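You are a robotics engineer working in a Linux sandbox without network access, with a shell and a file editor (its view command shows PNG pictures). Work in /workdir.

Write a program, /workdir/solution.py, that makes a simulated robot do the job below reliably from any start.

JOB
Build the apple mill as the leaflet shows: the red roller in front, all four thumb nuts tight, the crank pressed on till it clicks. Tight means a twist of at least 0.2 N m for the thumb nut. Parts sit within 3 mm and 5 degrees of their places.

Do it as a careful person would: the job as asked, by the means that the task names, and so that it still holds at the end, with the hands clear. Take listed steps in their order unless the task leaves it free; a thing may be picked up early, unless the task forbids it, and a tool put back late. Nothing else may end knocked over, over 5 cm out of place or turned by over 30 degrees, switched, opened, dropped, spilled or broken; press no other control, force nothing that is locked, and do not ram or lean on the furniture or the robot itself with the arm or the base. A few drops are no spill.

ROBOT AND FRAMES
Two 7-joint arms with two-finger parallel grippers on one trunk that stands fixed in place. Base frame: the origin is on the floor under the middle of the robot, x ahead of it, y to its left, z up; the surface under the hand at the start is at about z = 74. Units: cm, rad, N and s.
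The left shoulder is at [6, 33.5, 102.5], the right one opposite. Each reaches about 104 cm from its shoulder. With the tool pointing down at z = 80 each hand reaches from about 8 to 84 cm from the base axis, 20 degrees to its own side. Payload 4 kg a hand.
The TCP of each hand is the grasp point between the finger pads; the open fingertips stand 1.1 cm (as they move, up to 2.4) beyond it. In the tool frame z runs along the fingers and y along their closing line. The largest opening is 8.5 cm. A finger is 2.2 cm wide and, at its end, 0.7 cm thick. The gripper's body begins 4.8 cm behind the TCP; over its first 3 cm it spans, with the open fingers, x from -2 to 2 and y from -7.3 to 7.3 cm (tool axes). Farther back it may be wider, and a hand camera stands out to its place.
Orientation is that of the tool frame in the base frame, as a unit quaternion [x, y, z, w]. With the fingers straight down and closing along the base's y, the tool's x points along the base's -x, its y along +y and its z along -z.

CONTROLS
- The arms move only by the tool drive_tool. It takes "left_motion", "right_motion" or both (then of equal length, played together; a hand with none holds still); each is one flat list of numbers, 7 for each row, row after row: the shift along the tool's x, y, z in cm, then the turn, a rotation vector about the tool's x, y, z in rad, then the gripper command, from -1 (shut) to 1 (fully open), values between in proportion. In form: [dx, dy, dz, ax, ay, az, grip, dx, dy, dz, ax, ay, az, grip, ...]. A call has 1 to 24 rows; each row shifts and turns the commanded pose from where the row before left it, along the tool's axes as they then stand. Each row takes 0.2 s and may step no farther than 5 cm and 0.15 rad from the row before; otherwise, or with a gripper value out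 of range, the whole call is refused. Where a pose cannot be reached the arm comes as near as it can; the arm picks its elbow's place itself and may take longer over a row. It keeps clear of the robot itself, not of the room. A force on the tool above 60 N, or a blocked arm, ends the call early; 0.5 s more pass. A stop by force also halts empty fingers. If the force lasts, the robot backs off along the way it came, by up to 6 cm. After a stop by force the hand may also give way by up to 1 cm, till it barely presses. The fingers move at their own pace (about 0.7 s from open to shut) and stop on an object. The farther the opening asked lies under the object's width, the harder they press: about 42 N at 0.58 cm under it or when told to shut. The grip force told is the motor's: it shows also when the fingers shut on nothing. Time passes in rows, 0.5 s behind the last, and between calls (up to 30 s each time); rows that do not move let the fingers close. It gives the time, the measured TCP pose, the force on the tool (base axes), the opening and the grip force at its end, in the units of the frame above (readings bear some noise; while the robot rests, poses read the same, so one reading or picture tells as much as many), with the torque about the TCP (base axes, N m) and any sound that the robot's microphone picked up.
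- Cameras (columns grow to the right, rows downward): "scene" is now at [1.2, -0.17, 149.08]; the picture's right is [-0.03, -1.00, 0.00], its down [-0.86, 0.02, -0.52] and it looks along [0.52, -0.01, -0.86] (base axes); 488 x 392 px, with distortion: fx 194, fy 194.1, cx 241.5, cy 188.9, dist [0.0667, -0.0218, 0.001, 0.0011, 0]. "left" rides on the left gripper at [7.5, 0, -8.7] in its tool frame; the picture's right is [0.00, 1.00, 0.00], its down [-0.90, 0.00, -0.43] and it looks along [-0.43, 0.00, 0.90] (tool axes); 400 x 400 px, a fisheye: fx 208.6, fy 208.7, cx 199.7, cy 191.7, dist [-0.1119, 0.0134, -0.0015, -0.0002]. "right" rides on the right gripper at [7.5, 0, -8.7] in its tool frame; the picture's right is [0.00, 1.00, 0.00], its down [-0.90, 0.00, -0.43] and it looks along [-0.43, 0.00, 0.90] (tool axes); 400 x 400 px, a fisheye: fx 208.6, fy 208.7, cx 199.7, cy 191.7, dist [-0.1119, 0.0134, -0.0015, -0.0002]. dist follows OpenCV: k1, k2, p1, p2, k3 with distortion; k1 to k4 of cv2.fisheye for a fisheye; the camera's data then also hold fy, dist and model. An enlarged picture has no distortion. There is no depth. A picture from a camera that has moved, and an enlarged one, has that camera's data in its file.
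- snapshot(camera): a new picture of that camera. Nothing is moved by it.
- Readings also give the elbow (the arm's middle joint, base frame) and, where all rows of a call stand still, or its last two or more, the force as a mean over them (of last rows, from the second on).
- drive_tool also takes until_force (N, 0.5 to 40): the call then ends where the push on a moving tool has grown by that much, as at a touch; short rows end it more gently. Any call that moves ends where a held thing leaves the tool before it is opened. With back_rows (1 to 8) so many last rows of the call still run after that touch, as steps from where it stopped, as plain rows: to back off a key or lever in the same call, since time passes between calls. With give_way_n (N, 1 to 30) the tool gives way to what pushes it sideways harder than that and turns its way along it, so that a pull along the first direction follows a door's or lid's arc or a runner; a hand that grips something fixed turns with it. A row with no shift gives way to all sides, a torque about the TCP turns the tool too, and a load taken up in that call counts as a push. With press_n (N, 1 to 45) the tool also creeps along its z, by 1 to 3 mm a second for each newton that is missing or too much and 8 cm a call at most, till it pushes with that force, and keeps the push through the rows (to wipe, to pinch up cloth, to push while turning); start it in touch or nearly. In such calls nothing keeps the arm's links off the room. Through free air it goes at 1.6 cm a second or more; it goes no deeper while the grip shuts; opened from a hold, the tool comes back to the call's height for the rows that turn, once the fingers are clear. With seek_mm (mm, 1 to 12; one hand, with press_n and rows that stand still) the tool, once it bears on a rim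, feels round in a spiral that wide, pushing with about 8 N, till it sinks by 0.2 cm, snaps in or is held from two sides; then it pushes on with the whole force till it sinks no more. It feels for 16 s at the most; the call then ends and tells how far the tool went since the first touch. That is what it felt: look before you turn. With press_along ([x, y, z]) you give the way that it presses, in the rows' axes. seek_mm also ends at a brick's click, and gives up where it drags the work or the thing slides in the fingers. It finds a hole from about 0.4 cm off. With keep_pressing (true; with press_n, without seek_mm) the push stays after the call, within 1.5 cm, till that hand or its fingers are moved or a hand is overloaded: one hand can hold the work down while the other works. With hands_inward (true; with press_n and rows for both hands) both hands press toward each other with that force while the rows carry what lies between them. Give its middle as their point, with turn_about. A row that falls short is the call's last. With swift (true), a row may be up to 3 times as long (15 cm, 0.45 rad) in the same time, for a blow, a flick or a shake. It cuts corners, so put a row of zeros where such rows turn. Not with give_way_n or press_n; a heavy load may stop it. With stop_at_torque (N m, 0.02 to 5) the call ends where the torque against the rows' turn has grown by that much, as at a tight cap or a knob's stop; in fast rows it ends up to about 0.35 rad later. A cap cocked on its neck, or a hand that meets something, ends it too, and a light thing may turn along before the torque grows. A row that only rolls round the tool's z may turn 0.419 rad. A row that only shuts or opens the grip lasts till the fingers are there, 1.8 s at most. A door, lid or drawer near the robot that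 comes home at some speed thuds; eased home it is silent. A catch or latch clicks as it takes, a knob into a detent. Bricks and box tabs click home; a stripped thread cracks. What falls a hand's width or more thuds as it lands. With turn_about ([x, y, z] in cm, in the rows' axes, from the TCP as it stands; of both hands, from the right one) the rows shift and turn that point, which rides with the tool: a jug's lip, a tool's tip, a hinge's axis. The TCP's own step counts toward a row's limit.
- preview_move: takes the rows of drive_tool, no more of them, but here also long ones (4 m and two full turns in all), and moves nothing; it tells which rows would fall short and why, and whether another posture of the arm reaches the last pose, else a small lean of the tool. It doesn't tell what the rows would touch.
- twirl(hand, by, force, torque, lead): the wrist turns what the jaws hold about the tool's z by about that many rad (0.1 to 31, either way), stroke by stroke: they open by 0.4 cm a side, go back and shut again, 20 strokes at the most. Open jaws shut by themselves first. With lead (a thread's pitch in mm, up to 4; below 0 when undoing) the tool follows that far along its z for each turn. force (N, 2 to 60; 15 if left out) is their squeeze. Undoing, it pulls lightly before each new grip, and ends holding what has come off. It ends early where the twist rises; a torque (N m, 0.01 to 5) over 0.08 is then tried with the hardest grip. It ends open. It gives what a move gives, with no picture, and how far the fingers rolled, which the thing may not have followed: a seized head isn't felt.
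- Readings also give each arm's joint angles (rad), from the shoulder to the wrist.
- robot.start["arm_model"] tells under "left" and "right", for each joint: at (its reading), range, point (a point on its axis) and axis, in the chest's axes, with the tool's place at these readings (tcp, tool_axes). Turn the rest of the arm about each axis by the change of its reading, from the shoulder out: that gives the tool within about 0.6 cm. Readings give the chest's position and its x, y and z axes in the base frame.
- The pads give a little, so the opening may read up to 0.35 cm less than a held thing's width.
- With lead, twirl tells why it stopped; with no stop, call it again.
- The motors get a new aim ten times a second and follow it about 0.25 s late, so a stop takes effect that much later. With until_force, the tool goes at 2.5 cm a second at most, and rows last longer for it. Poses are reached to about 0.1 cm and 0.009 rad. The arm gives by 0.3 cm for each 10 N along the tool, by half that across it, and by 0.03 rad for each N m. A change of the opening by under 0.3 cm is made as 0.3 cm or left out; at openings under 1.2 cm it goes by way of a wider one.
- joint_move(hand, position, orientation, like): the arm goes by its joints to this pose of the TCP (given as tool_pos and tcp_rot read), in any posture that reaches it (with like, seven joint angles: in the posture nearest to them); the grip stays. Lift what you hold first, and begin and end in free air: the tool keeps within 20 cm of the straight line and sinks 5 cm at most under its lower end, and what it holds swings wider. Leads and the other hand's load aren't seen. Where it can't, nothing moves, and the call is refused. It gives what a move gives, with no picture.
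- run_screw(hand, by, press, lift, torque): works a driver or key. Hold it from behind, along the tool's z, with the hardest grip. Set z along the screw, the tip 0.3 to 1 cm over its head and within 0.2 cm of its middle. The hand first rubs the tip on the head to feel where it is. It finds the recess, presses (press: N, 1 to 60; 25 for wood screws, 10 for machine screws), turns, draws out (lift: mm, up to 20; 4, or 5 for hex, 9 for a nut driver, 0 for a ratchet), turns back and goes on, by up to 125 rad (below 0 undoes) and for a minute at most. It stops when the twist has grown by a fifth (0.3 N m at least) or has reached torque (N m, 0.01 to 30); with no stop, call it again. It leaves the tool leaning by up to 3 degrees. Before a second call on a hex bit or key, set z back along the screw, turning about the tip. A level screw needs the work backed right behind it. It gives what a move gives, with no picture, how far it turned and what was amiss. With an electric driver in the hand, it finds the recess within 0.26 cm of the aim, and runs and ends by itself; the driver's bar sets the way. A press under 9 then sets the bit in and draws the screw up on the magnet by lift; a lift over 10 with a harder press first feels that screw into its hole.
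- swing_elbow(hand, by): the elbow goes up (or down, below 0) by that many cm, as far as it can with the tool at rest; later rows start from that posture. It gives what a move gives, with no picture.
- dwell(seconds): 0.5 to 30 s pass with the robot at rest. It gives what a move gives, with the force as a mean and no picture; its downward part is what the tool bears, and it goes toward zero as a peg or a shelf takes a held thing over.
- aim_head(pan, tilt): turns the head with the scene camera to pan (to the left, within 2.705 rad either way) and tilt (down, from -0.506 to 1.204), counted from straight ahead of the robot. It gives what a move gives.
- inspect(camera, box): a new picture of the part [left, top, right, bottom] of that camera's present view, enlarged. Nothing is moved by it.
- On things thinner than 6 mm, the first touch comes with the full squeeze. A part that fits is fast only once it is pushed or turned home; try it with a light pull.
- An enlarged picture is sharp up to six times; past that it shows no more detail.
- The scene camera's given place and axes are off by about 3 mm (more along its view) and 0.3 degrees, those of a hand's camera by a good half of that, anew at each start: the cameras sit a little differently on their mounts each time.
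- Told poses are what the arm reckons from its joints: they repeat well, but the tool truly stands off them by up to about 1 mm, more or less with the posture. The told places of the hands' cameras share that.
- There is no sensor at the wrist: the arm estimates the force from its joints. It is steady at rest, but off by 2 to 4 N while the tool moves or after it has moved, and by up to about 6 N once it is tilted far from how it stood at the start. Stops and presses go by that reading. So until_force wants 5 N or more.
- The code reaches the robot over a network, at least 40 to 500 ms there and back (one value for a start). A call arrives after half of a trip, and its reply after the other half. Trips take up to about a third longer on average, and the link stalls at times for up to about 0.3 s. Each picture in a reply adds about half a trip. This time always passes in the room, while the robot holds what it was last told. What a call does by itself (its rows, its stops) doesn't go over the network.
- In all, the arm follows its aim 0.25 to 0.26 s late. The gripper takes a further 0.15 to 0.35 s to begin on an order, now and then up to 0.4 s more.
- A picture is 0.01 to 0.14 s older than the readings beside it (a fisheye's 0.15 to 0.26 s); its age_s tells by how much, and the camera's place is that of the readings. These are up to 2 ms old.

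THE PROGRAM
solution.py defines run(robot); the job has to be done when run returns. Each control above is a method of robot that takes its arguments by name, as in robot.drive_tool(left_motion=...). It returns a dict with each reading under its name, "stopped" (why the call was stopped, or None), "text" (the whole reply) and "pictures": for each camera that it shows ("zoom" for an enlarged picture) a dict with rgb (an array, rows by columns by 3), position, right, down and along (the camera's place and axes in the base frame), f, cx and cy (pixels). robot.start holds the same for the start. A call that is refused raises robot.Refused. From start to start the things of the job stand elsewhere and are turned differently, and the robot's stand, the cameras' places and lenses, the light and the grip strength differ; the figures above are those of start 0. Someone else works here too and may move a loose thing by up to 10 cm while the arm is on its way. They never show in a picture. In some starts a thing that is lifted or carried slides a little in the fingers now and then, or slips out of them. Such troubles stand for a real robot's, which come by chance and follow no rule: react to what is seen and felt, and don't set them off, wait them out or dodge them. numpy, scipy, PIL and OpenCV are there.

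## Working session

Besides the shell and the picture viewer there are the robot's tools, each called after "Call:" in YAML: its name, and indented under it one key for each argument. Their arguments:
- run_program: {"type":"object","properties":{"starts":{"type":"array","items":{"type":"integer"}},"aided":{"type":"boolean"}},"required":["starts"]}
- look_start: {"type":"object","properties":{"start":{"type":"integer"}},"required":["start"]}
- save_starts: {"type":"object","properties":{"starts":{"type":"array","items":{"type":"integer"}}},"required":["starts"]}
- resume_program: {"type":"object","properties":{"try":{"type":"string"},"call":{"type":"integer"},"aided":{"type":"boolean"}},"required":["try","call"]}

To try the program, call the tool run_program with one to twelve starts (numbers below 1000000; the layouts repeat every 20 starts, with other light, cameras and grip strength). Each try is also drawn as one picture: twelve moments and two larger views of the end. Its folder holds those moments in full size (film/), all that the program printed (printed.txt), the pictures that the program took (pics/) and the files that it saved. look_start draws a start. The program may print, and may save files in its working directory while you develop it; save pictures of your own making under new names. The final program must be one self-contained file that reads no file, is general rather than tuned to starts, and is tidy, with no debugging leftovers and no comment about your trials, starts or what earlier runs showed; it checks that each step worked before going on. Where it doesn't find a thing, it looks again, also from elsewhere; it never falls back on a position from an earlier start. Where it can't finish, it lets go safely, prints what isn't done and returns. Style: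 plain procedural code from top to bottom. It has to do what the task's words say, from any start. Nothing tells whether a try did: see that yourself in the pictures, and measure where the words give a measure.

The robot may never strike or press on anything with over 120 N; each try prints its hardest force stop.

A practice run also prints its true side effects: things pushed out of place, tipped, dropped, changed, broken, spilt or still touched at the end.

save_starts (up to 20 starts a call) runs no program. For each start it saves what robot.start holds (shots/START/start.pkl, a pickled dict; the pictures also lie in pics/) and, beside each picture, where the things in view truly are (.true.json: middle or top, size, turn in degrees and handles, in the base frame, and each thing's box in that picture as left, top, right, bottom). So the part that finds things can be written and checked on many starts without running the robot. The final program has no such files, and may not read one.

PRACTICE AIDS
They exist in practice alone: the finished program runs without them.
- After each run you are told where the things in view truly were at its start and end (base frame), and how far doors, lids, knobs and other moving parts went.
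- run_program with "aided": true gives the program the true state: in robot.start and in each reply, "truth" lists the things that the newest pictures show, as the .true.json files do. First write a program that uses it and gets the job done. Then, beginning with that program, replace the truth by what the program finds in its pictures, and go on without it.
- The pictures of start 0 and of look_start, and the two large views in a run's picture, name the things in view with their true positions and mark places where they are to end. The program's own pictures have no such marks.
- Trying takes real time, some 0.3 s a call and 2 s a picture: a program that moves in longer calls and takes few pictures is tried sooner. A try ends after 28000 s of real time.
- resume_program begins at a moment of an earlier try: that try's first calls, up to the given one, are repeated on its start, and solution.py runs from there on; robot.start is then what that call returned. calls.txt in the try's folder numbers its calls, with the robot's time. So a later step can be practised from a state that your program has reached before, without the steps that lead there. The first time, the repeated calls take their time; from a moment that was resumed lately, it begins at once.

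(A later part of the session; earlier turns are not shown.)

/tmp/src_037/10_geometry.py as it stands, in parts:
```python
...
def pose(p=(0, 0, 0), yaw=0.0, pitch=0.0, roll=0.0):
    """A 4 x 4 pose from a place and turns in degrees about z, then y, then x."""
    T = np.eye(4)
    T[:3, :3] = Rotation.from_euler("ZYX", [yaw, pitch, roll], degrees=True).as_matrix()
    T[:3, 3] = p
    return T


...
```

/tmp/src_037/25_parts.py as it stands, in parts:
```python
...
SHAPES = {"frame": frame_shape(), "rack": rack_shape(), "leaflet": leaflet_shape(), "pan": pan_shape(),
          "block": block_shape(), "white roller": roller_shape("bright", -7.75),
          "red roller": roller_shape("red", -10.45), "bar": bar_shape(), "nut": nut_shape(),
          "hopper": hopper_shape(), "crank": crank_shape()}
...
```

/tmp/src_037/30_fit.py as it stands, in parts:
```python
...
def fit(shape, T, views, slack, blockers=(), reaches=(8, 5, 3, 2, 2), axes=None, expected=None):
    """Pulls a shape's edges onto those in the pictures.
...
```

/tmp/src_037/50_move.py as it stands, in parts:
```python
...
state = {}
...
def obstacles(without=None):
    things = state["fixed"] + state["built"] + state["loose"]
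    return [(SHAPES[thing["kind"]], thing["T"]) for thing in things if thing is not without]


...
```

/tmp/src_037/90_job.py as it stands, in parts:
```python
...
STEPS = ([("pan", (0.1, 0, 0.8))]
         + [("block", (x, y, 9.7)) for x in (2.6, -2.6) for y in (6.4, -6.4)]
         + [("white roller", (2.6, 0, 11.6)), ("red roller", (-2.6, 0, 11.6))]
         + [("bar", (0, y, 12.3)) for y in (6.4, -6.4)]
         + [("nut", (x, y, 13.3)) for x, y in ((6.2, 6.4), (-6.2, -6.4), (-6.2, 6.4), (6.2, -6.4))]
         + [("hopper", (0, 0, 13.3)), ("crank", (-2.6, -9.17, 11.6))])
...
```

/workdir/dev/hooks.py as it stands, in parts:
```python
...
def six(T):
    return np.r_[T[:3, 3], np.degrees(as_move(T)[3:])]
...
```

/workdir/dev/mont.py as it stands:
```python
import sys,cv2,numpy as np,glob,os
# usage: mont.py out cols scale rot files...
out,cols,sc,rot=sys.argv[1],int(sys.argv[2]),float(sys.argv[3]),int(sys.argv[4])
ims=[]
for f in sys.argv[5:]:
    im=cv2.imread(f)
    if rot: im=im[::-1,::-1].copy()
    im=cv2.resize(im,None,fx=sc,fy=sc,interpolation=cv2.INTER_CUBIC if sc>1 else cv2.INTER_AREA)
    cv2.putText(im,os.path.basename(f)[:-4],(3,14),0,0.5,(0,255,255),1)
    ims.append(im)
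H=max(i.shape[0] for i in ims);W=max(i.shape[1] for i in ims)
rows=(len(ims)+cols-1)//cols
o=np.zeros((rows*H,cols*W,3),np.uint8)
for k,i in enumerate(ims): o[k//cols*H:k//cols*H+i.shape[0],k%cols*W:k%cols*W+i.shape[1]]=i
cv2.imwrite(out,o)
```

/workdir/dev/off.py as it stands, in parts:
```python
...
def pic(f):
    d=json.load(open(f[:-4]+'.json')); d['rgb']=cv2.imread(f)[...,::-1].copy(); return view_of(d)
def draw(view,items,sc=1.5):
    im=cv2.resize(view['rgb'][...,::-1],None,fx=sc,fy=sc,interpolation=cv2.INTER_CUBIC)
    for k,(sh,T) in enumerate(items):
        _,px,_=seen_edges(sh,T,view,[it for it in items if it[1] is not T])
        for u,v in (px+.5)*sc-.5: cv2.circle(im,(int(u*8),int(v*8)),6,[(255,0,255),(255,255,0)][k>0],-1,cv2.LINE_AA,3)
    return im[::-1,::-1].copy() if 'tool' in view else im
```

View /tmp/m.png

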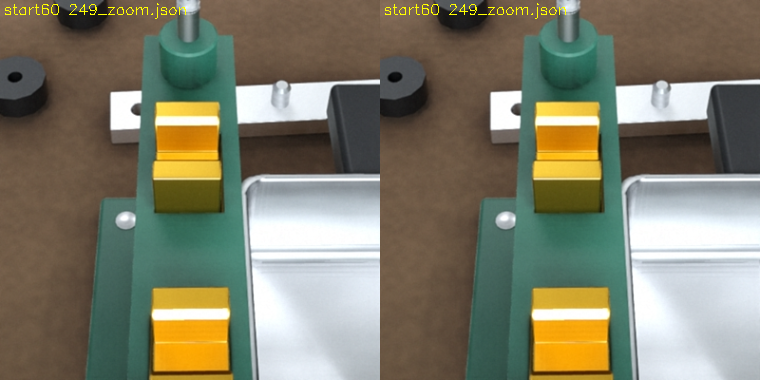

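Call:
run_program:
  starts: [72,73,74,75,76,77,78,79,1003,2017,30014,400009]

```text
start 72: the program ran to its end; ended at 1721 s after 603 calls; force stops 0; side effects: none; picture: runs/038_start72/film.png
truly, at the start (base frame, cm): pulp pan middle [50.4, 45.7, 76.5], turned -77.0 degrees; bearing block middle [30.4, 39.3, 75.3], turned 6.0 degrees; bearing block middle [32.5, 31.8, 75.3], turned 138.0 degrees; bearing block middle [58.7, 27.9, 75.3], turned 27.0 degrees; bearing block middle [29.7, 1.3, 75.3], turned -84.0 degrees; drive roller middle [44.1, 24.1, 77.1], turned 180.0 degrees; idle roller middle [51.9, 25.5, 77.1], turned 0.0 degrees; clamp bar middle [52.2, -16.3, 75.0], turned -96.0 degrees; clamp bar middle [51.0, -23.1, 75.0], turned 84.0 degrees; apple hopper middle [54.2, -43.2, 78.8], turned 41.0 degrees; thumb nut middle [45.4, -10.3, 74.8], turned -94.0 degrees; thumb nut middle [30.7, -7.1, 74.8], turned 118.0 degrees; thumb nut middle [50.5, -10.8, 74.8], turned -107.0 degrees; thumb nut middle [41.6, -15.0, 74.8], turned -99.0 degrees; mill crank middle [35.7, -27.5, 77.0], turned -65.0 degrees; mill leaflet middle [72.8, 29.1, 87.3], turned -93.0 degrees
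truly, at the end (base frame, cm): pulp pan middle [46.8, 3.0, 77.3], turned -89.0 degrees; bearing block middle [46.4, -3.4, 85.0], turned -90.0 degrees; bearing block middle [46.4, 9.4, 85.0], turned 90.0 degrees; bearing block middle [51.6, -3.4, 85.0], turned 90.0 degrees; bearing block middle [51.6, 9.4, 85.0], turned -90.0 degrees; drive roller middle [46.4, 1.7, 85.6], turned 0.0 degrees; idle roller middle [51.6, 3.0, 85.6], turned 0.0 degrees; clamp bar middle [48.9, -3.4, 87.4], turned -90.0 degrees; clamp bar middle [49.0, 9.4, 87.4], turned 90.0 degrees; apple hopper middle [49.0, 3.1, 92.1], turned 89.0 degrees; thumb nut middle [55.2, 9.4, 88.2], turned -169.0 degrees; thumb nut middle [42.8, 9.4, 88.2], turned 42.0 degrees; thumb nut middle [42.8, -3.4, 88.2], turned 150.0 degrees; mill crank middle [46.5, -9.1, 82.2], turned -180.0 degrees
Trying again: the block slipped out of the fingers
The apple mill is built.

start 73: the program ran to its end; ended at 1896 s after 686 calls; force stops 0; side effects: none; picture: runs/038_start73/film.png
truly, at the start (base frame, cm): pulp pan middle [44.0, 38.3, 76.5], turned 99.0 degrees; bearing block middle [31.9, -13.8, 75.3], turned 126.0 degrees; bearing block middle [58.6, 9.7, 75.3], turned -86.0 degrees; bearing block middle [37.1, 11.9, 75.3], turned -97.0 degrees; bearing block middle [35.5, -5.4, 75.3], turned -85.0 degrees; drive roller middle [44.1, 14.1, 77.1], turned 180.0 degrees; idle roller middle [51.9, 15.5, 77.1], turned 0.0 degrees; clamp bar middle [58.4, -22.1, 75.0], turned -96.0 degrees; clamp bar middle [52.7, -30.1, 75.0], turned -90.0 degrees; apple hopper middle [59.8, -43.6, 78.8], turned -45.0 degrees; thumb nut middle [30.3, -18.6, 74.8], turned -108.0 degrees; thumb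 nut middle [31.9, -32.8, 74.8], turned -141.0 degrees; thumb nut middle [39.7, -22.1, 74.8], turned -103.0 degrees; thumb nut middle [38.9, -31.7, 74.8], turned -10.0 degrees; mill crank middle [33.4, -42.5, 77.0], turned -88.0 degrees; mill leaflet middle [74.5, 18.5, 87.3], turned -89.0 degrees
truly, at the end (base frame, cm): pulp pan middle [46.8, -7.1, 77.3], turned -90.0 degrees; bearing block middle [46.4, -13.4, 85.0], turned 90.0 degrees; bearing block middle [51.6, -0.6, 85.0], turned -89.0 degrees; bearing block middle [46.4, -0.6, 85.0], turned -90.0 degrees; bearing block middle [51.6, -13.4, 85.0], turned -90.0 degrees; drive roller middle [46.4, -8.4, 85.6], turned 0.0 degrees; idle roller middle [51.6, -7.0, 85.6], turned 0.0 degrees; clamp bar middle [49.0, -13.4, 87.4], turned -90.0 degrees; clamp bar middle [49.0, -0.6, 87.4], turned -90.0 degrees; apple hopper middle [49.0, -6.9, 92.1], turned -90.0 degrees; thumb nut middle [42.8, -13.4, 88.2], turned 52.0 degrees; thumb nut middle [55.2, -13.4, 88.2], turned 13.0 degrees; thumb nut middle [55.2, -0.6, 88.2], turned 154.0 degrees; thumb nut middle [42.8, -0.6, 88.2], turned 52.0 degrees; mill crank middle [46.5, -19.1, 82.2], turned -179.0 degrees
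Trying again: the block slipped out of the fingers
Stopped: the crank has clicked, but is not seen hanging in the middle of its play
Not done: crank

start 74: the program ran to its end; ended at 2539 s after 978 calls; force stops 0; side effects: none; picture: runs/038_start74/film.png
truly, at the start (base frame, cm): pulp pan middle [49.3, 31.1, 76.5], turned 2.0 degrees; bearing block middle [27.1, 9.9, 75.3], turned -157.0 degrees; bearing block middle [31.4, 6.2, 75.3], turned -172.0 degrees; bearing block middle [25.0, -8.9, 75.3], turned 106.0 degrees; bearing block middle [32.5, 13.3, 75.3], turned 135.0 degrees; drive roller middle [39.1, 9.2, 77.1], turned -180.0 degrees; idle roller middle [46.9, 10.5, 77.1], turned 0.0 degrees; clamp bar middle [51.1, -25.8, 75.0], turned -90.0 degrees; clamp bar middle [52.7, -34.0, 75.0], turned -84.0 degrees; apple hopper middle [59.2, -47.8, 78.8], turned -21.0 degrees; thumb nut middle [39.1, -33.0, 74.8], turned -100.0 degrees; thumb nut middle [36.7, -40.0, 74.8], turned -39.0 degrees; thumb nut middle [38.7, -25.7, 74.8], turned 99.0 degrees; thumb nut middle [30.0, -21.2, 74.8], turned -126.0 degrees; mill crank middle [36.4, -49.9, 75.1], turned -157.0 degrees; mill leaflet middle [69.7, 3.9, 87.3], turned -87.0 degrees
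truly, at the end (base frame, cm): pulp pan middle [41.8, -12.0, 77.3], turned -90.0 degrees; bearing block middle [41.5, -18.4, 85.0], turned -90.0 degrees; bearing block middle [41.5, -5.6, 85.0], turned -90.0 degrees; bearing block middle [46.6, -5.6, 85.0], turned 91.0 degrees; bearing block middle [46.6, -18.4, 85.0], turned 91.0 degrees; drive roller middle [41.5, -13.4, 85.6], turned 0.0 degrees; idle roller middle [46.6, -12.0, 85.6], turned 1.0 degrees; clamp bar middle [43.9, -18.4, 87.4], turned -90.0 degrees; clamp bar middle [44.0, -5.7, 87.4], turned -90.0 degrees; apple hopper middle [44.0, -11.9, 92.1], turned -91.0 degrees; thumb nut middle [50.2, -5.6, 88.2], turned 66.0 degrees; thumb nut middle [37.8, -5.6, 88.2], turned 103.0 degrees; thumb nut middle [37.8, -18.4, 88.2], turned 53.0 degrees; mill crank middle [41.5, -24.1, 82.2], turned 179.0 degrees; nutrient tin middle [39.0, 81.0, 74.9], turned -98.0 degrees
Trying again: the bar slipped out of the fingers
Trying again: the fingers did not close on the nut as meant
Trying again: the nut is not where it was
Trying again: the hopper slipped out of the fingers
Trying again: the hopper slipped out of the fingers
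Trying again: the hopper slipped out of the fingers
The apple mill is built.

start 75: the program ran to its end; ended at 2466 s after 806 calls; force stops 0; side effects: none; picture: runs/038_start75/film.png
truly, at the start (base frame, cm): pulp pan middle [51.6, 37.3, 76.5], turned 17.0 degrees; bearing block middle [35.6, 20.9, 75.3], turned -139.0 degrees; bearing block middle [38.0, -1.5, 75.3], turned -117.0 degrees; bearing block middle [28.8, -6.4, 75.3], turned -76.0 degrees; bearing block middle [36.9, 30.0, 75.3], turned -71.0 degrees; drive roller middle [44.1, 14.2, 77.1], turned -180.0 degrees; idle roller middle [51.9, 15.5, 77.1], turned 0.0 degrees; clamp bar middle [60.3, -22.8, 75.0], turned 103.0 degrees; clamp bar middle [52.3, -30.6, 75.0], turned -90.0 degrees; apple hopper middle [58.0, -42.4, 78.8], turned -164.0 degrees; thumb nut middle [31.2, -10.9, 74.8], turned -53.0 degrees; thumb nut middle [33.2, -32.3, 74.8], turned -61.0 degrees; thumb nut middle [44.2, -25.1, 74.8], turned -65.0 degrees; thumb nut middle [30.0, -16.0, 74.8], turned -96.0 degrees; mill crank middle [33.0, -46.4, 75.1], turned -144.0 degrees; mill leaflet middle [74.5, 11.9, 87.3], turned -91.0 degrees
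truly, at the end (base frame, cm): pulp pan middle [46.8, -7.0, 77.3], turned -90.0 degrees; bearing block middle [51.6, -13.4, 85.0], turned -91.0 degrees; bearing block middle [46.4, -0.6, 85.0], turned -90.0 degrees; bearing block middle [51.6, -0.6, 85.0], turned -90.0 degrees; bearing block middle [46.5, -13.4, 85.0], turned -90.0 degrees; drive roller middle [46.5, -8.3, 85.6], turned 0.0 degrees; idle roller middle [51.6, -6.9, 85.6], turned -1.0 degrees; clamp bar middle [49.0, -13.3, 87.4], turned 90.0 degrees; clamp bar middle [49.0, -0.6, 87.4], turned -90.0 degrees; apple hopper middle [49.1, -6.9, 92.1], turned -91.0 degrees; thumb nut middle [42.8, -13.4, 88.2], turned 26.0 degrees; thumb nut middle [55.2, -13.4, 88.2], turned -6.0 degrees; thumb nut middle [55.2, -0.6, 88.2], turned 99.0 degrees; thumb nut middle [42.8, -0.6, 88.2], turned -37.0 degrees; mill crank middle [46.5, -19.1, 82.2], turned 9.0 degrees
Trying again: the fingers did not close on the block as meant
Trying again: the block is not where it was
Trying again: the crank slipped out of the fingers
Trying again: the crank slipped out of the fingers
The apple mill is built.

start 76: the program ran to its end; ended at 1865 s after 614 calls; force stops 0; side effects: none; picture: runs/038_start76/film.png
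truly, at the start (base frame, cm): pulp pan middle [38.8, 25.7, 76.5], turned -178.0 degrees; bearing block middle [39.4, -1.0, 75.3], turned 86.0 degrees; bearing block middle [40.1, -9.2, 75.3], turned -13.0 degrees; bearing block middle [32.7, -22.0, 75.3], turned 172.0 degrees; bearing block middle [41.3, 8.8, 75.3], turned 18.0 degrees; drive roller middle [49.1, 14.2, 77.1], turned -180.0 degrees; idle roller middle [56.9, 15.5, 77.1], turned 0.0 degrees; clamp bar middle [58.8, -22.2, 75.0], turned -82.0 degrees; clamp bar middle [67.7, -31.0, 75.0], turned -70.0 degrees; apple hopper middle [59.6, -50.1, 78.8], turned 129.0 degrees; thumb nut middle [46.4, -31.3, 74.8], turned -94.0 degrees; thumb nut middle [37.1, -26.4, 74.8], turned -77.0 degrees; thumb nut middle [39.8, -21.4, 74.8], turned -73.0 degrees; thumb nut middle [44.8, -20.6, 74.8], turned 11.0 degrees; mill crank middle [34.8, -41.0, 77.0], turned -106.0 degrees; mill leaflet middle [78.1, 14.0, 87.3], turned -89.0 degrees
truly, at the end (base frame, cm): pulp pan middle [51.8, -7.1, 77.3], turned -90.0 degrees; bearing block middle [56.6, -0.5, 85.0], turned 90.0 degrees; bearing block middle [51.4, -13.4, 85.0], turned 90.0 degrees; bearing block middle [51.4, -0.6, 85.0], turned -90.0 degrees; bearing block middle [56.6, -13.4, 85.0], turned 90.0 degrees; drive roller middle [51.4, -8.3, 85.6], turned 0.0 degrees; idle roller middle [56.6, -6.8, 85.6], turned 0.0 degrees; clamp bar middle [54.1, -13.4, 87.4], turned -90.0 degrees; clamp bar middle [54.0, -0.5, 87.4], turned -90.0 degrees; apple hopper middle [54.1, -6.9, 92.1], turned 90.0 degrees; thumb nut middle [60.2, -0.6, 88.2], turned -7.0 degrees; thumb nut middle [60.2, -13.4, 88.2], turned 179.0 degrees; thumb nut middle [47.8, -13.4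, 88.2], turned -172.0 degrees; thumb nut middle [47.8, -0.6, 88.2], turned 164.0 degrees; mill crank middle [51.4, -19.1, 82.2], turned 177.0 degrees
Trying again: the pan met something between the walls
Trying again: the pan met something between the walls
Trying again: the pan met something between the walls
The apple mill is built.

start 77: the program ran to its end; ended at 1713 s after 579 calls; force stops 0; side effects: none; picture: runs/038_start77/film.png
truly, at the start (base frame, cm): pulp pan middle [46.3, 46.2, 76.5], turned -125.0 degrees; bearing block middle [37.3, 27.4, 75.3], turned -28.0 degrees; bearing block middle [34.4, 0.9, 75.3], turned 8.0 degrees; bearing block middle [58.3, 18.4, 75.3], turned 20.0 degrees; bearing block middle [33.8, 11.0, 75.3], turned 138.0 degrees; drive roller middle [44.1, 24.2, 77.1], turned -180.0 degrees; idle roller middle [51.9, 25.5, 77.1], turned 0.0 degrees; clamp bar middle [59.0, -10.8, 75.0], turned -75.0 degrees; clamp bar middle [51.0, -20.1, 75.0], turned -78.0 degrees; apple hopper middle [55.0, -34.9, 78.8], turned 119.0 degrees; thumb nut middle [33.2, -4.4, 74.8], turned -101.0 degrees; thumb nut middle [28.0, -19.9, 74.8], turned -80.0 degrees; thumb nut middle [36.0, -10.3, 74.8], turned -105.0 degrees; thumb nut middle [38.1, -15.2, 74.8], turned -83.0 degrees; mill crank middle [35.4, -39.6, 75.1], turned 166.0 degrees; mill leaflet middle [74.6, 19.5, 87.3], turned -97.0 degrees
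truly, at the end (base frame, cm): pulp pan middle [46.8, 3.0, 77.3], turned -90.0 degrees; bearing block middle [46.4, 9.4, 85.0], turned -90.0 degrees; bearing block middle [46.4, -3.4, 85.0], turned 90.0 degrees; bearing block middle [51.6, 9.4, 85.0], turned 90.0 degrees; bearing block middle [51.6, -3.4, 85.0], turned 90.0 degrees; drive roller middle [46.5, 1.6, 85.6], turned 0.0 degrees; idle roller middle [51.6, 3.0, 85.6], turned 0.0 degrees; clamp bar middle [49.0, -3.4, 87.4], turned -90.0 degrees; clamp bar middle [49.0, 9.4, 87.4], turned -90.0 degrees; apple hopper middle [49.0, 3.1, 92.1], turned 89.0 degrees; thumb nut middle [42.8, -3.4, 88.2], turned 153.0 degrees; thumb nut middle [55.2, -3.4, 88.2], turned -19.0 degrees; thumb nut middle [55.2, 9.4, 88.2], turned 44.0 degrees; thumb nut middle [42.8, 9.4, 88.2], turned -18.0 degrees; mill crank middle [46.5, -9.1, 82.2], turned -180.0 degrees
The apple mill is built.

start 78: the program ran to its end; ended at 1764 s after 581 calls; force stops 0; side effects: none; picture: runs/038_start78/film.png
truly, at the start (base frame, cm): pulp pan middle [54.7, 55.5, 76.5], turned 129.0 degrees; bearing block middle [35.3, 8.4, 75.3], turned 160.0 degrees; bearing block middle [58.5, 28.8, 75.3], turned -60.0 degrees; bearing block middle [29.4, 38.9, 75.3], turned 12.0 degrees; bearing block middle [40.6, 53.8, 75.3], turned -118.0 degrees; drive roller middle [44.1, 29.1, 77.1], turned 180.0 degrees; idle roller middle [51.9, 30.5, 77.1], turned 0.0 degrees; clamp bar middle [63.1, -5.7, 75.0], turned -95.0 degrees; clamp bar middle [66.5, -11.6, 75.0], turned -93.0 degrees; apple hopper middle [57.0, -28.0, 78.8], turned 40.0 degrees; thumb nut middle [33.6, -6.7, 74.8], turned -87.0 degrees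; thumb nut middle [28.3, -14.8, 74.8], turned -68.0 degrees; thumb nut middle [33.2, 3.5, 74.8], turned -96.0 degrees; thumb nut middle [38.2, -6.7, 74.8], turned -84.0 degrees; mill crank middle [39.4, -24.4, 77.0], turned -114.0 degrees; mill leaflet middle [73.6, 23.0, 87.3], turned -84.0 degrees
truly, at the end (base frame, cm): pulp pan middle [46.8, 7.9, 77.3], turned -90.0 degrees; bearing block middle [46.4, 1.6, 85.0], turned 90.0 degrees; bearing block middle [51.6, 1.6, 85.0], turned -90.0 degrees; bearing block middle [46.4, 14.4, 85.0], turned -90.0 degrees; bearing block middle [51.6, 14.4, 85.0], turned -90.0 degrees; drive roller middle [46.4, 6.6, 85.6], turned 0.0 degrees; idle roller middle [51.6, 8.0, 85.6], turned 0.0 degrees; clamp bar middle [49.0, 1.7, 87.4], turned -90.0 degrees; clamp bar middle [49.0, 14.4, 87.4], turned -90.0 degrees; apple hopper middle [49.0, 8.1, 92.1], turned 89.0 degrees; thumb nut middle [42.8, 1.6, 88.2], turned 177.0 degrees; thumb nut middle [55.2, 1.6, 88.2], turned -14.0 degrees; thumb nut middle [55.2, 14.4, 88.2], turned -109.0 degrees; thumb nut middle [42.8, 14.4, 88.2], turned -39.0 degrees; mill crank middle [46.4, -4.1, 82.2], turned 4.0 degrees
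The apple mill is built.

start 79: the program ran to its end; ended at 1769 s after 582 calls; force stops 0; side effects: none; picture: runs/038_start79/film.png
truly, at the start (base frame, cm): pulp pan middle [44.4, 50.7, 76.5], turned -153.0 degrees; bearing block middle [33.3, 28.2, 75.3], turned 27.0 degrees; bearing block middle [32.3, 34.0, 75.3], turned 53.0 degrees; bearing block middle [59.0, 20.2, 75.3], turned -109.0 degrees; bearing block middle [62.2, -4.5, 75.3], turned -117.0 degrees; drive roller middle [44.1, 24.1, 77.1], turned 180.0 degrees; idle roller middle [51.9, 25.5, 77.1], turned 0.0 degrees; clamp bar middle [62.4, -10.5, 75.0], turned -80.0 degrees; clamp bar middle [59.7, -18.3, 75.0], turned -88.0 degrees; apple hopper middle [63.8, -30.0, 78.8], turned -84.0 degrees; thumb nut middle [30.3, -11.9, 74.8], turned -149.0 degrees; thumb nut middle [33.2, -5.1, 74.8], turned -59.0 degrees; thumb nut middle [47.3, -17.9, 74.8], turned -110.0 degrees; thumb nut middle [32.5, -17.9, 74.8], turned -61.0 degrees; mill crank middle [48.6, -33.3, 77.0], turned -82.0 degrees; mill leaflet middle [73.6, 25.6, 87.3], turned -91.0 degrees
truly, at the end (base frame, cm): pulp pan middle [46.8, 2.9, 77.3], turned -90.0 degrees; bearing block middle [46.4, 9.4, 85.0], turned 90.0 degrees; bearing block middle [51.6, -3.4, 85.0], turned -90.0 degrees; bearing block middle [51.6, 9.4, 85.0], turned -90.0 degrees; bearing block middle [46.4, -3.4, 85.0], turned -90.0 degrees; drive roller middle [46.4, 1.7, 85.6], turned 0.0 degrees; idle roller middle [51.5, 3.0, 85.6], turned 0.0 degrees; clamp bar middle [49.0, -3.4, 87.4], turned -90.0 degrees; clamp bar middle [49.0, 9.4, 87.4], turned -90.0 degrees; apple hopper middle [49.0, 3.1, 92.1], turned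 -91.0 degrees; thumb nut middle [42.8, -3.4, 88.2], turned 110.0 degrees; thumb nut middle [55.2, 9.4, 88.2], turned 90.0 degrees; thumb nut middle [55.2, -3.4, 88.2], turned -45.0 degrees; thumb nut middle [42.8, 9.4, 88.2], turned 7.0 degrees; mill crank middle [46.5, -9.1, 82.2], turned 175.0 degrees
The apple mill is built.

start 1003: the program ran to its end; ended at 1935 s after 636 calls; force stops 0; side effects: none; picture: runs/038_start1003/film.png
truly, at the start (base frame, cm): pulp pan middle [43.1, 35.7, 76.5], turned 157.0 degrees; bearing block middle [28.5, 11.9, 75.3], turned 134.0 degrees; bearing block middle [28.3, 24.1, 75.3], turned -135.0 degrees; bearing block middle [33.5, 15.0, 75.3], turned -107.0 degrees; bearing block middle [32.1, 28.7, 75.3], turned -77.0 degrees; drive roller middle [39.1, 9.2, 77.1], turned -180.0 degrees; idle roller middle [46.9, 10.5, 77.1], turned 0.0 degrees; clamp bar middle [49.6, -28.5, 75.0], turned -87.0 degrees; clamp bar middle [54.8, -18.0, 75.0], turned -7.0 degrees; apple hopper middle [53.8, -44.1, 78.8], turned 51.0 degrees; thumb nut middle [26.1, -27.7, 74.8], turned -93.0 degrees; thumb nut middle [32.7, -40.4, 74.8], turned -119.0 degrees; thumb nut middle [28.0, -18.5, 74.8], turned -65.0 degrees; thumb nut middle [36.7, -29.8, 74.8], turned -68.0 degrees; mill crank middle [30.8, -54.0, 75.1], turned 72.0 degrees; mill leaflet middle [64.9, 12.6, 87.3], turned -90.0 degrees
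truly, at the end (base frame, cm): pulp pan middle [41.8, -12.0, 77.3], turned -90.0 degrees; bearing block middle [46.7, -18.4, 85.0], turned 90.0 degrees; bearing block middle [41.4, -5.6, 85.0], turned -90.0 degrees; bearing block middle [46.6, -5.5, 85.0], turned -90.0 degrees; bearing block middle [41.4, -18.4, 85.0], turned -90.0 degrees; drive roller middle [41.3, -13.3, 85.6], turned 0.0 degrees; idle roller middle [46.6, -12.0, 85.6], turned 0.0 degrees; clamp bar middle [44.0, -5.6, 87.4], turned -90.0 degrees; clamp bar middle [44.0, -18.4, 87.4], turned -90.0 degrees; apple hopper middle [44.1, -11.9, 92.1], turned 89.0 degrees; thumb nut middle [37.8, -18.4, 88.2], turned 73.0 degrees; thumb nut middle [50.2, -18.4, 88.2], turned 137.0 degrees; thumb nut middle [50.2, -5.6, 88.2], turned 103.0 degrees; thumb nut middle [37.8, -5.6, 88.2], turned 94.0 degrees; mill crank middle [41.3, -24.1, 82.2], turned 173.0 degrees; nutrient tin middle [39.0, 81.0, 74.9], turned -98.0 degrees
Trying again: the hopper slipped out of the fingers
The apple mill is built.

start 2017: the program ran to its end; ended at 1667 s after 569 calls; force stops 0; side effects: none; picture: runs/038_start2017/film.png
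truly, at the start (base frame, cm): pulp pan middle [46.3, 46.2, 76.5], turned -125.0 degrees; bearing block middle [37.3, 27.4, 75.3], turned -28.0 degrees; bearing block middle [34.4, 0.9, 75.3], turned 8.0 degrees; bearing block middle [58.3, 18.4, 75.3], turned 20.0 degrees; bearing block middle [33.8, 11.0, 75.3], turned 138.0 degrees; drive roller middle [44.1, 24.2, 77.1], turned -180.0 degrees; idle roller middle [51.9, 25.5, 77.1], turned 0.0 degrees; clamp bar middle [59.0, -10.8, 75.0], turned -75.0 degrees; clamp bar middle [51.0, -20.1, 75.0], turned -78.0 degrees; apple hopper middle [55.0, -34.9, 78.8], turned 119.0 degrees; thumb nut middle [33.2, -4.4, 74.8], turned -101.0 degrees; thumb nut middle [28.0, -19.9, 74.8], turned -80.0 degrees; thumb nut middle [36.0, -10.3, 74.8], turned -105.0 degrees; thumb nut middle [38.1, -15.2, 74.8], turned -83.0 degrees; mill crank middle [35.4, -39.6, 75.1], turned 166.0 degrees; mill leaflet middle [74.6, 19.5, 87.3], turned -97.0 degrees
truly, at the end (base frame, cm): pulp pan middle [46.8, 3.0, 77.3], turned -90.0 degrees; bearing block middle [46.4, 9.4, 85.0], turned -90.0 degrees; bearing block middle [46.5, -3.4, 85.0], turned 90.0 degrees; bearing block middle [51.6, 9.4, 85.0], turned 90.0 degrees; bearing block middle [51.6, -3.3, 85.0], turned 90.0 degrees; drive roller middle [46.5, 1.7, 85.6], turned 0.0 degrees; idle roller middle [51.6, 3.0, 85.6], turned 0.0 degrees; clamp bar middle [49.0, -3.4, 87.4], turned -90.0 degrees; clamp bar middle [49.1, 9.4, 87.4], turned -90.0 degrees; apple hopper middle [49.0, 3.1, 92.1], turned 89.0 degrees; thumb nut middle [55.2, 9.4, 88.2], turned 70.0 degrees; thumb nut middle [55.2, -3.4, 88.2], turned 167.0 degrees; thumb nut middle [42.8, -3.4, 88.2], turned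 75.0 degrees; thumb nut middle [42.8, 9.4, 88.2], turned -18.0 degrees; mill crank middle [46.5, -9.1, 82.2], turned 7.0 degrees
The apple mill is built.

start 30014: the program ran to its end; ended at 2219 s after 734 calls; force stops 0; side effects: none; picture: runs/038_start30014/film.png
truly, at the start (base frame, cm): pulp pan middle [49.3, 31.1, 76.5], turned 2.0 degrees; bearing block middle [27.1, 9.9, 75.3], turned -157.0 degrees; bearing block middle [31.4, 6.2, 75.3], turned -172.0 degrees; bearing block middle [25.0, -8.9, 75.3], turned 106.0 degrees; bearing block middle [32.5, 13.3, 75.3], turned 135.0 degrees; drive roller middle [39.1, 9.2, 77.1], turned -180.0 degrees; idle roller middle [46.9, 10.5, 77.1], turned 0.0 degrees; clamp bar middle [51.1, -25.8, 75.0], turned -90.0 degrees; clamp bar middle [52.7, -34.0, 75.0], turned -84.0 degrees; apple hopper middle [59.2, -47.8, 78.8], turned -21.0 degrees; thumb nut middle [39.1, -33.0, 74.8], turned -100.0 degrees; thumb nut middle [36.7, -40.0, 74.8], turned -39.0 degrees; thumb nut middle [38.7, -25.7, 74.8], turned 99.0 degrees; thumb nut middle [30.0, -21.2, 74.8], turned -126.0 degrees; mill crank middle [36.4, -49.9, 75.1], turned -157.0 degrees; mill leaflet middle [69.7, 3.9, 87.3], turned -87.0 degrees
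truly, at the end (base frame, cm): pulp pan middle [41.8, -12.0, 77.3], turned -90.0 degrees; bearing block middle [41.5, -18.4, 85.0], turned -90.0 degrees; bearing block middle [46.6, -18.4, 85.0], turned -90.0 degrees; bearing block middle [46.6, -5.6, 85.0], turned 90.0 degrees; bearing block middle [41.5, -5.6, 85.0], turned 90.0 degrees; drive roller middle [41.5, -13.3, 85.6], turned 0.0 degrees; idle roller middle [46.6, -12.0, 85.6], turned 0.0 degrees; clamp bar middle [44.1, -18.4, 87.4], turned -90.0 degrees; clamp bar middle [44.0, -5.6, 87.4], turned -90.0 degrees; apple hopper middle [44.0, -11.9, 92.1], turned -91.0 degrees; thumb nut middle [37.8, -18.4, 88.2], turned -54.0 degrees; thumb nut middle [37.8, -5.6, 88.2], turned 121.0 degrees; thumb nut middle [50.2, -5.6, 88.2], turned -139.0 degrees; mill crank middle [41.5, -24.1, 82.2], turned 179.0 degrees; nutrient tin middle [39.0, 81.0, 74.9], turned -98.0 degrees
Trying again: the fingers did not close on the nut as meant
Trying again: the nut is not where it was
Trying again: the hopper slipped out of the fingers
Trying again: the hopper did not go in
The apple mill is built.

start 400009: the program ran to its end; ended at 1689 s after 581 calls; force stops 0; side effects: none; picture: runs/038_start400009/film.png
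truly, at the start (base frame, cm): pulp pan middle [47.0, 41.4, 76.5], turned 54.0 degrees; bearing block middle [36.6, -4.5, 75.3], turned -40.0 degrees; bearing block middle [62.4, 36.0, 75.3], turned 2.0 degrees; bearing block middle [36.3, 20.2, 75.3], turned 27.0 degrees; bearing block middle [37.6, -11.9, 75.3], turned -3.0 degrees; drive roller middle [49.1, 19.1, 77.1], turned 180.0 degrees; idle roller middle [56.9, 20.5, 77.1], turned 0.0 degrees; clamp bar middle [58.0, -15.5, 75.0], turned -74.0 degrees; clamp bar middle [61.4, -24.5, 75.0], turned -66.0 degrees; apple hopper middle [63.2, -43.6, 78.8], turned 115.0 degrees; thumb nut middle [33.5, -10.6, 74.8], turned -108.0 degrees; thumb nut middle [35.4, -25.4, 74.8], turned -89.0 degrees; thumb nut middle [40.7, -17.3, 74.8], turned -42.0 degrees; thumb nut middle [47.2, -24.6, 74.8], turned -57.0 degrees; mill crank middle [43.9, -43.7, 75.1], turned -97.0 degrees; mill leaflet middle [79.8, 21.9, 87.3], turned -88.0 degrees
truly, at the end (base frame, cm): pulp pan middle [51.8, -2.0, 77.3], turned -90.0 degrees; bearing block middle [56.6, -8.4, 85.0], turned -90.0 degrees; bearing block middle [56.6, 4.4, 85.0], turned 90.0 degrees; bearing block middle [51.4, 4.4, 85.0], turned 90.0 degrees; bearing block middle [51.4, -8.4, 85.0], turned -90.0 degrees; drive roller middle [51.5, -3.4, 85.6], turned 0.0 degrees; idle roller middle [56.6, -2.1, 85.6], turned 1.0 degrees; clamp bar middle [54.0, -8.4, 87.4], turned -90.0 degrees; clamp bar middle [54.0, 4.4, 87.4], turned -90.0 degrees; apple hopper middle [54.0, -1.9, 92.1], turned 89.0 degrees; thumb nut middle [60.2, 4.4, 88.2], turned 47.0 degrees; thumb nut middle [60.2, -8.4, 88.2], turned 77.0 degrees; thumb nut middle [47.8, 4.4, 88.2],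 turned 122.0 degrees; thumb nut middle [47.8, -8.4, 88.2], turned 111.0 degrees; mill crank middle [51.4, -14.1, 82.2], turned -180.0 degrees
The apple mill is built.
```

```bash
cd /workdir; tail -75 runs/038_start73/calls.txt | awk '{printf "%s:%s ", $2, substr($4,1,5)}'; echo; F=$(ls runs/038_start73/pics/*_zoom.png | sort -t/ -k4 -n | tail -8); python3 dev/mont.py /tmp/m.png 4 0.9 1 $F
```

```text
1787.2:drive 1789.1:joint 1791.3:drive 1793.2:joint 1794.6:drive 1795.4:drive 1795.5:inspe 1796.7:drive 1797.5:drive 1797.6:inspe 1798.9:drive 1802.3:drive 1804.0:drive 1805.6:drive 1806.5:drive 1808.2:drive 1810.0:drive 1812.4:drive 1813.4:drive 1817.0:dwell 1817.8:drive 1817.8:inspe 1819.6:drive 1820.4:drive 1820.5:inspe 1822.1:drive 1824.3:drive 1825.3:drive 1828.9:dwell 1829.7:drive 1829.7:inspe 1831.5:drive 1832.3:drive 1832.4:inspe 1834.0:drive 1836.2:drive 1837.2:drive 1840.8:dwell 1841.5:drive 1841.6:inspe 1843.4:drive 1844.2:drive 1844.3:inspe 1845.9:drive 1848.1:drive 1849.0:drive 1852.7:dwell 1853.5:drive 1853.6:inspe 1858.8:drive 1860.3:drive 1861.9:drive 1863.7:drive 1865.9:drive 1867.5:drive 1868.5:drive 1872.1:dwell 1872.9:drive 1873.0:inspe 1874.8:drive 1875.5:drive 1875.6:inspe 1877.3:drive 1879.4:drive 1880.4:drive 1884.0:dwell 1884.8:drive 1884.8:inspe 1886.6:drive 1887.4:drive 1887.5:inspe 1889.1:drive 1893.4:drive 1895.4:joint 1896.4:drive 
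```

View /tmp/m.png

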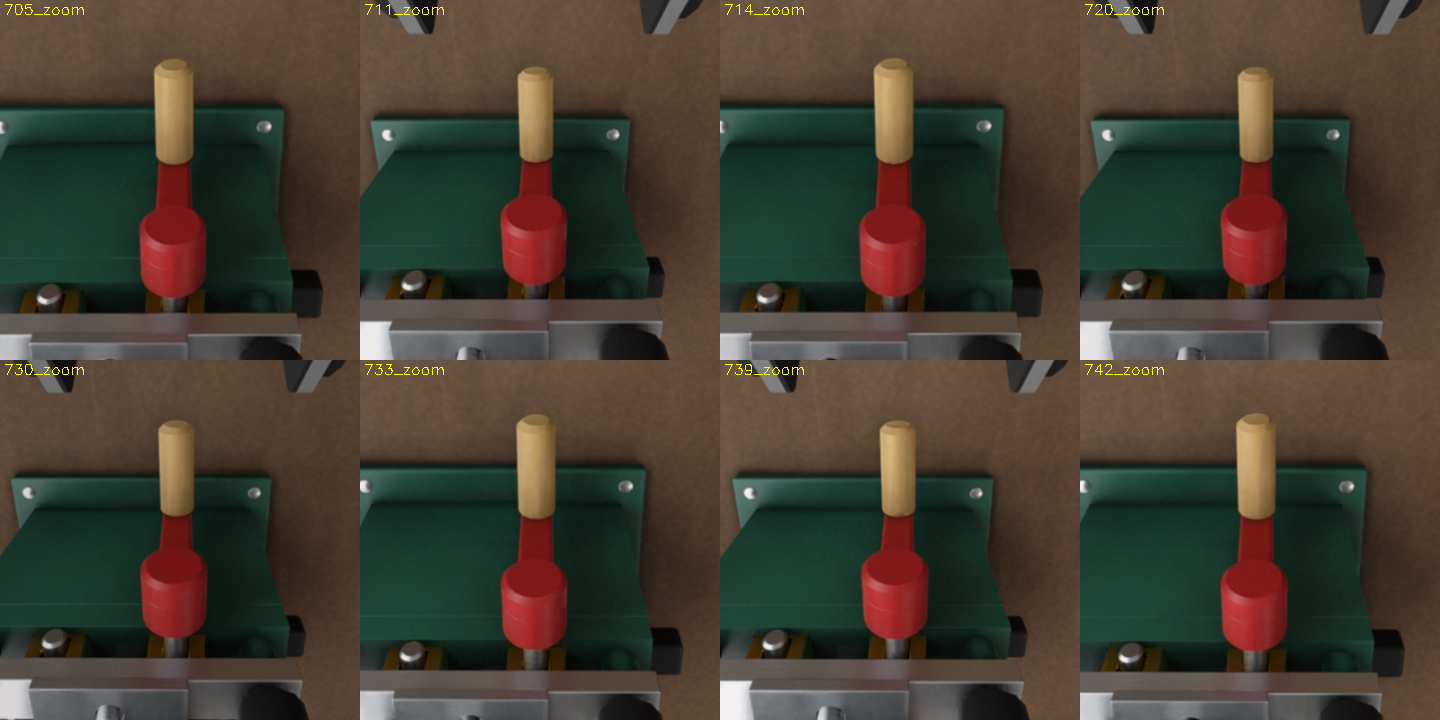

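```bash
cd /workdir; cat > /tmp/c.py <<'EOF'
exec(open('/workdir/dev/off.py').read())
def setup(cx,cy,n=15):
    M=pose((cx,cy,74)); state.clear(); state.update(mill=M,table=74,fixed=[dict(kind='frame',T=M)],loose=[],built=[dict(kind=k,T=M@pose(at),step=(k,at)) for k,at in STEPS[:n]]); return M
if __name__=='__main__':
  M=setup(49,-7); ims=[]
  place=pose(STEPS[-1][1],pitch=90)
  for n in (705,711,720,730,733,739):
    v=pic('runs/038_start73/pics/%d_zoom.png'%n)
    F,e,_=fit(SHAPES['frame'],M,[v],(.3,.3,.3,.005,.005,.005),obstacles(state['fixed'][0])+[(SHAPES['crank'],M@place)])
    out=[]
    for base in (M,F):
        r=[fit(SHAPES['crank'],base@place@pose(pitch=s),[v],(0.04,0.4,0.04,0.01,0.1,0.01),obstacles(),(14,8,5,3,2,2)) for s in (0,4,-4)]
        out.append(np.array([x[1] for x in r]))
    T,e2,c=fit(SHAPES['crank'],F@place,[v],(0.15,0.4,0.15,0.02,0.1,0.02),obstacles(),(14,8,5,3,2,2))
    print(n,round(e,2),six(inv(M)@F),out,round(e2,2),c,(inv(F)@T-place)[:3,3],six(inv(F@place)@T)[3:])
    ims.append(draw(v,[(SHAPES['crank'],r[0][0])],2)[80:760,230:560])
  cv2.imwrite('/tmp/m.png',np.hstack(ims[:5]))
EOF
python3 /tmp/c.py; grep -h "placed crank" runs/02[79]_*/log.txt runs/033_*/log.txt | sed -E 's/.*placed crank \[([^]]*)\].*/\1/' | awk '{m=0; for(i=1;i<=NF;i++) if($i>m) m=$i; print m}' | sort -n | tr '\n' ' '
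```

```text
705 0.47 [-0.02 -0.03  0.24 -0.08 -0.17 -0.03] [array([0.44, 0.48, 0.44]), array([0.55, 0.54, 0.64])] 0.56 324 [0.13 0.25 0.03] [-0.17  0.11 -0.38]
711 0.54 [-0.03  0.02  0.15 -0.07 -0.12  0.02] [array([0.42, 0.42, 0.43]), array([0.54, 0.54, 0.54])] 0.64 319 [0.13 0.21 0.07] [-0.03  0.09 -0.44]
720 0.55 [-0.04  0.01  0.16 -0.07 -0.13  0.02] [array([0.44, 0.44, 0.44]), array([0.59, 0.59, 0.55])] 0.62 319 [0.13 0.22 0.06] [-0.04  0.09 -0.42]
730 0.55 [-0.04  0.    0.17 -0.1  -0.13 -0.03] [array([0.52, 0.49, 0.52]), array([0.62, 0.62, 0.61])] 0.64 393 [ 0.13 -0.08  0.07] [-0.08  0.11 -0.41]
733 0.51 [-0.02 -0.02  0.23 -0.09 -0.13 -0.06] [array([0.4 , 0.41, 0.39]), array([0.52, 0.51, 0.52])] 0.52 428 [ 0.1  -0.03  0.03] [-0.5   0.55 -0.33]
739 0.55 [-0.    0.01  0.15 -0.05 -0.08 -0.07] [array([0.52, 0.42, 0.49]), array([0.61, 0.56, 0.61])] 0.67 375 [ 0.13 -0.07  0.06] [-0.01  0.06 -0.52]
0.53 0.56 0.58 0.58 0.58 0.59 0.6 0.6 0.61 0.61 0.62 0.62 0.62 0.63 0.63 0.63 0.63 0.64 0.64 0.64 0.64 0.64 0.64 0.64 0.65 0.65 0.65 0.65 0.65 0.65 0.65 0.65 0.65 0.65 0.65 0.65 0.65 0.65 0.66 0.66 0.66 0.66 0.66 0.66 0.66 0.66 0.66 0.67 0.67 0.67 0.67 0.67 0.68 0.68 0.68 0.68 0.69 0.69 0.69 0.69 0.7 0.7 0.71 0.72 
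```

View /tmp/m.png

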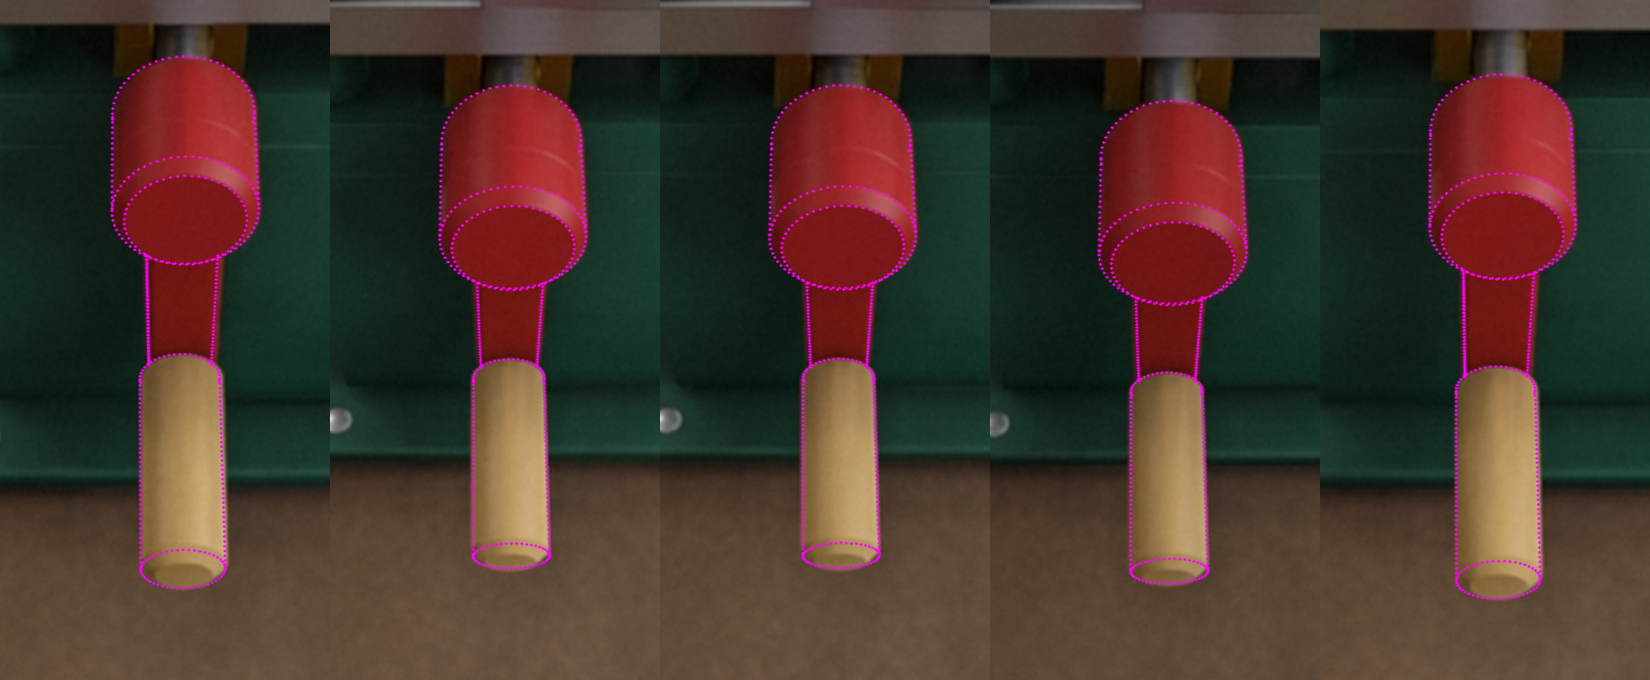

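```bash
cd /workdir; for k in pan block "white roller" "red roller" bar nut hopper; do echo -n "placed $k: "; grep -h "placed $k" runs/02[79]_*/log.txt runs/03[1-6]_*/log.txt | sed -E "s/.*placed $k \[([^]]*)\].*/\1/" | awk '{m=0; for(i=1;i<=NF;i++) if($i>m) m=$i; print m}' | sort -n | awk '{a[NR]=$1} END {for(i=1;i<=7;i++) printf "%s ", a[i]; print "... med", a[int(NR/2)], "n", NR}'; done; sed -n '75,135p' runs/038_start76/calls.txt | awk '{printf "%s:%s ", $1, substr($4,1,3)}'; echo; ls runs/038_start76/pics/*_zoom.png | sed 's/.*\///; s/_.*//' | sort -n | head -40 | tr '\n' ' '
```

```text
placed pan: 0.54 0.54 0.55 0.55 0.56 0.57 0.57 ... med 0.7 n 70
placed block: 0.77 0.79 0.79 0.8 0.81 0.82 0.82 ... med 0.91 n 142
placed white roller: 0.58 0.64 0.64 0.65 0.65 0.65 0.65 ... med 0.68 n 36
placed red roller: 0.7 0.71 0.73 0.73 0.73 0.73 0.74 ... med 0.76 n 35
placed bar: 0.83 0.86 0.86 0.86 0.87 0.87 0.87 ... med 0.92 n 70
placed nut: 0.6 0.64 0.65 0.65 0.65 0.68 0.68 ... med 0.84 n 445
placed hopper: 0.7 0.7 0.7 0.7 0.71 0.72 0.73 ... med 0.82 n 39
75:ins 76:dri 77:dri 78:dri 79:ins 80:dri 81:dri 82:dri 83:ins 84:dri 85:dri 86:dri 87:dri 88:dri 89:ins 90:dri 91:dri 92:joi 93:dri 94:joi 95:dri 96:dri 97:ins 98:dri 99:dri 100:ins 101:dri 102:dri 103:dri 104:dri 105:dri 106:dri 107:dri 108:ins 109:dri 110:dri 111:dri 112:dri 113:dri 114:dri 115:dri 116:dri 117:ins 118:dri 119:dri 120:dri 121:dri 122:dri 123:dri 124:joi 125:dri 126:joi 127:dri 128:dri 129:dri 130:dri 131:dri 132:joi 133:dri 134:joi 135:dri 
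018 019 020 021 022 023 024 025 027 035 040 047 055 060 074 079 086 093 098 103 110 120 123 132 142 165 172 180 183 193 201 208 212 220 235 242 246 256 261 268 
```

```bash
cd /workdir; d=runs/038_start76/pics; python3 dev/mont.py /tmp/m.png 5 0.8 1 $(for n in 093 098 103 110 120 123 132 142 172 180; do echo $d/${n}_zoom.png; done); sed -n '97,123p' runs/038_start76/calls.txt | awk '{printf "%s:%s:%s ", $1, $2, substr($4,1,3)}'
```

```text
97:184.7:ins 98:186.2:dri 99:187.1:dri 100:187.4:ins 101:188.9:dri 102:190.7:dri 103:192.9:dri 104:194.6:dri 105:195.9:dri 106:197.0:dri 107:197.9:dri 108:198.2:ins 109:199.7:dri 110:200.8:dri 111:201.9:dri 112:203.8:dri 113:205.9:dri 114:207.6:dri 115:208.9:dri 116:209.8:dri 117:210.1:ins 118:211.6:dri 119:212.7:dri 120:214.6:dri 121:216.7:dri 122:220.6:dri 123:224.3:dri 
```

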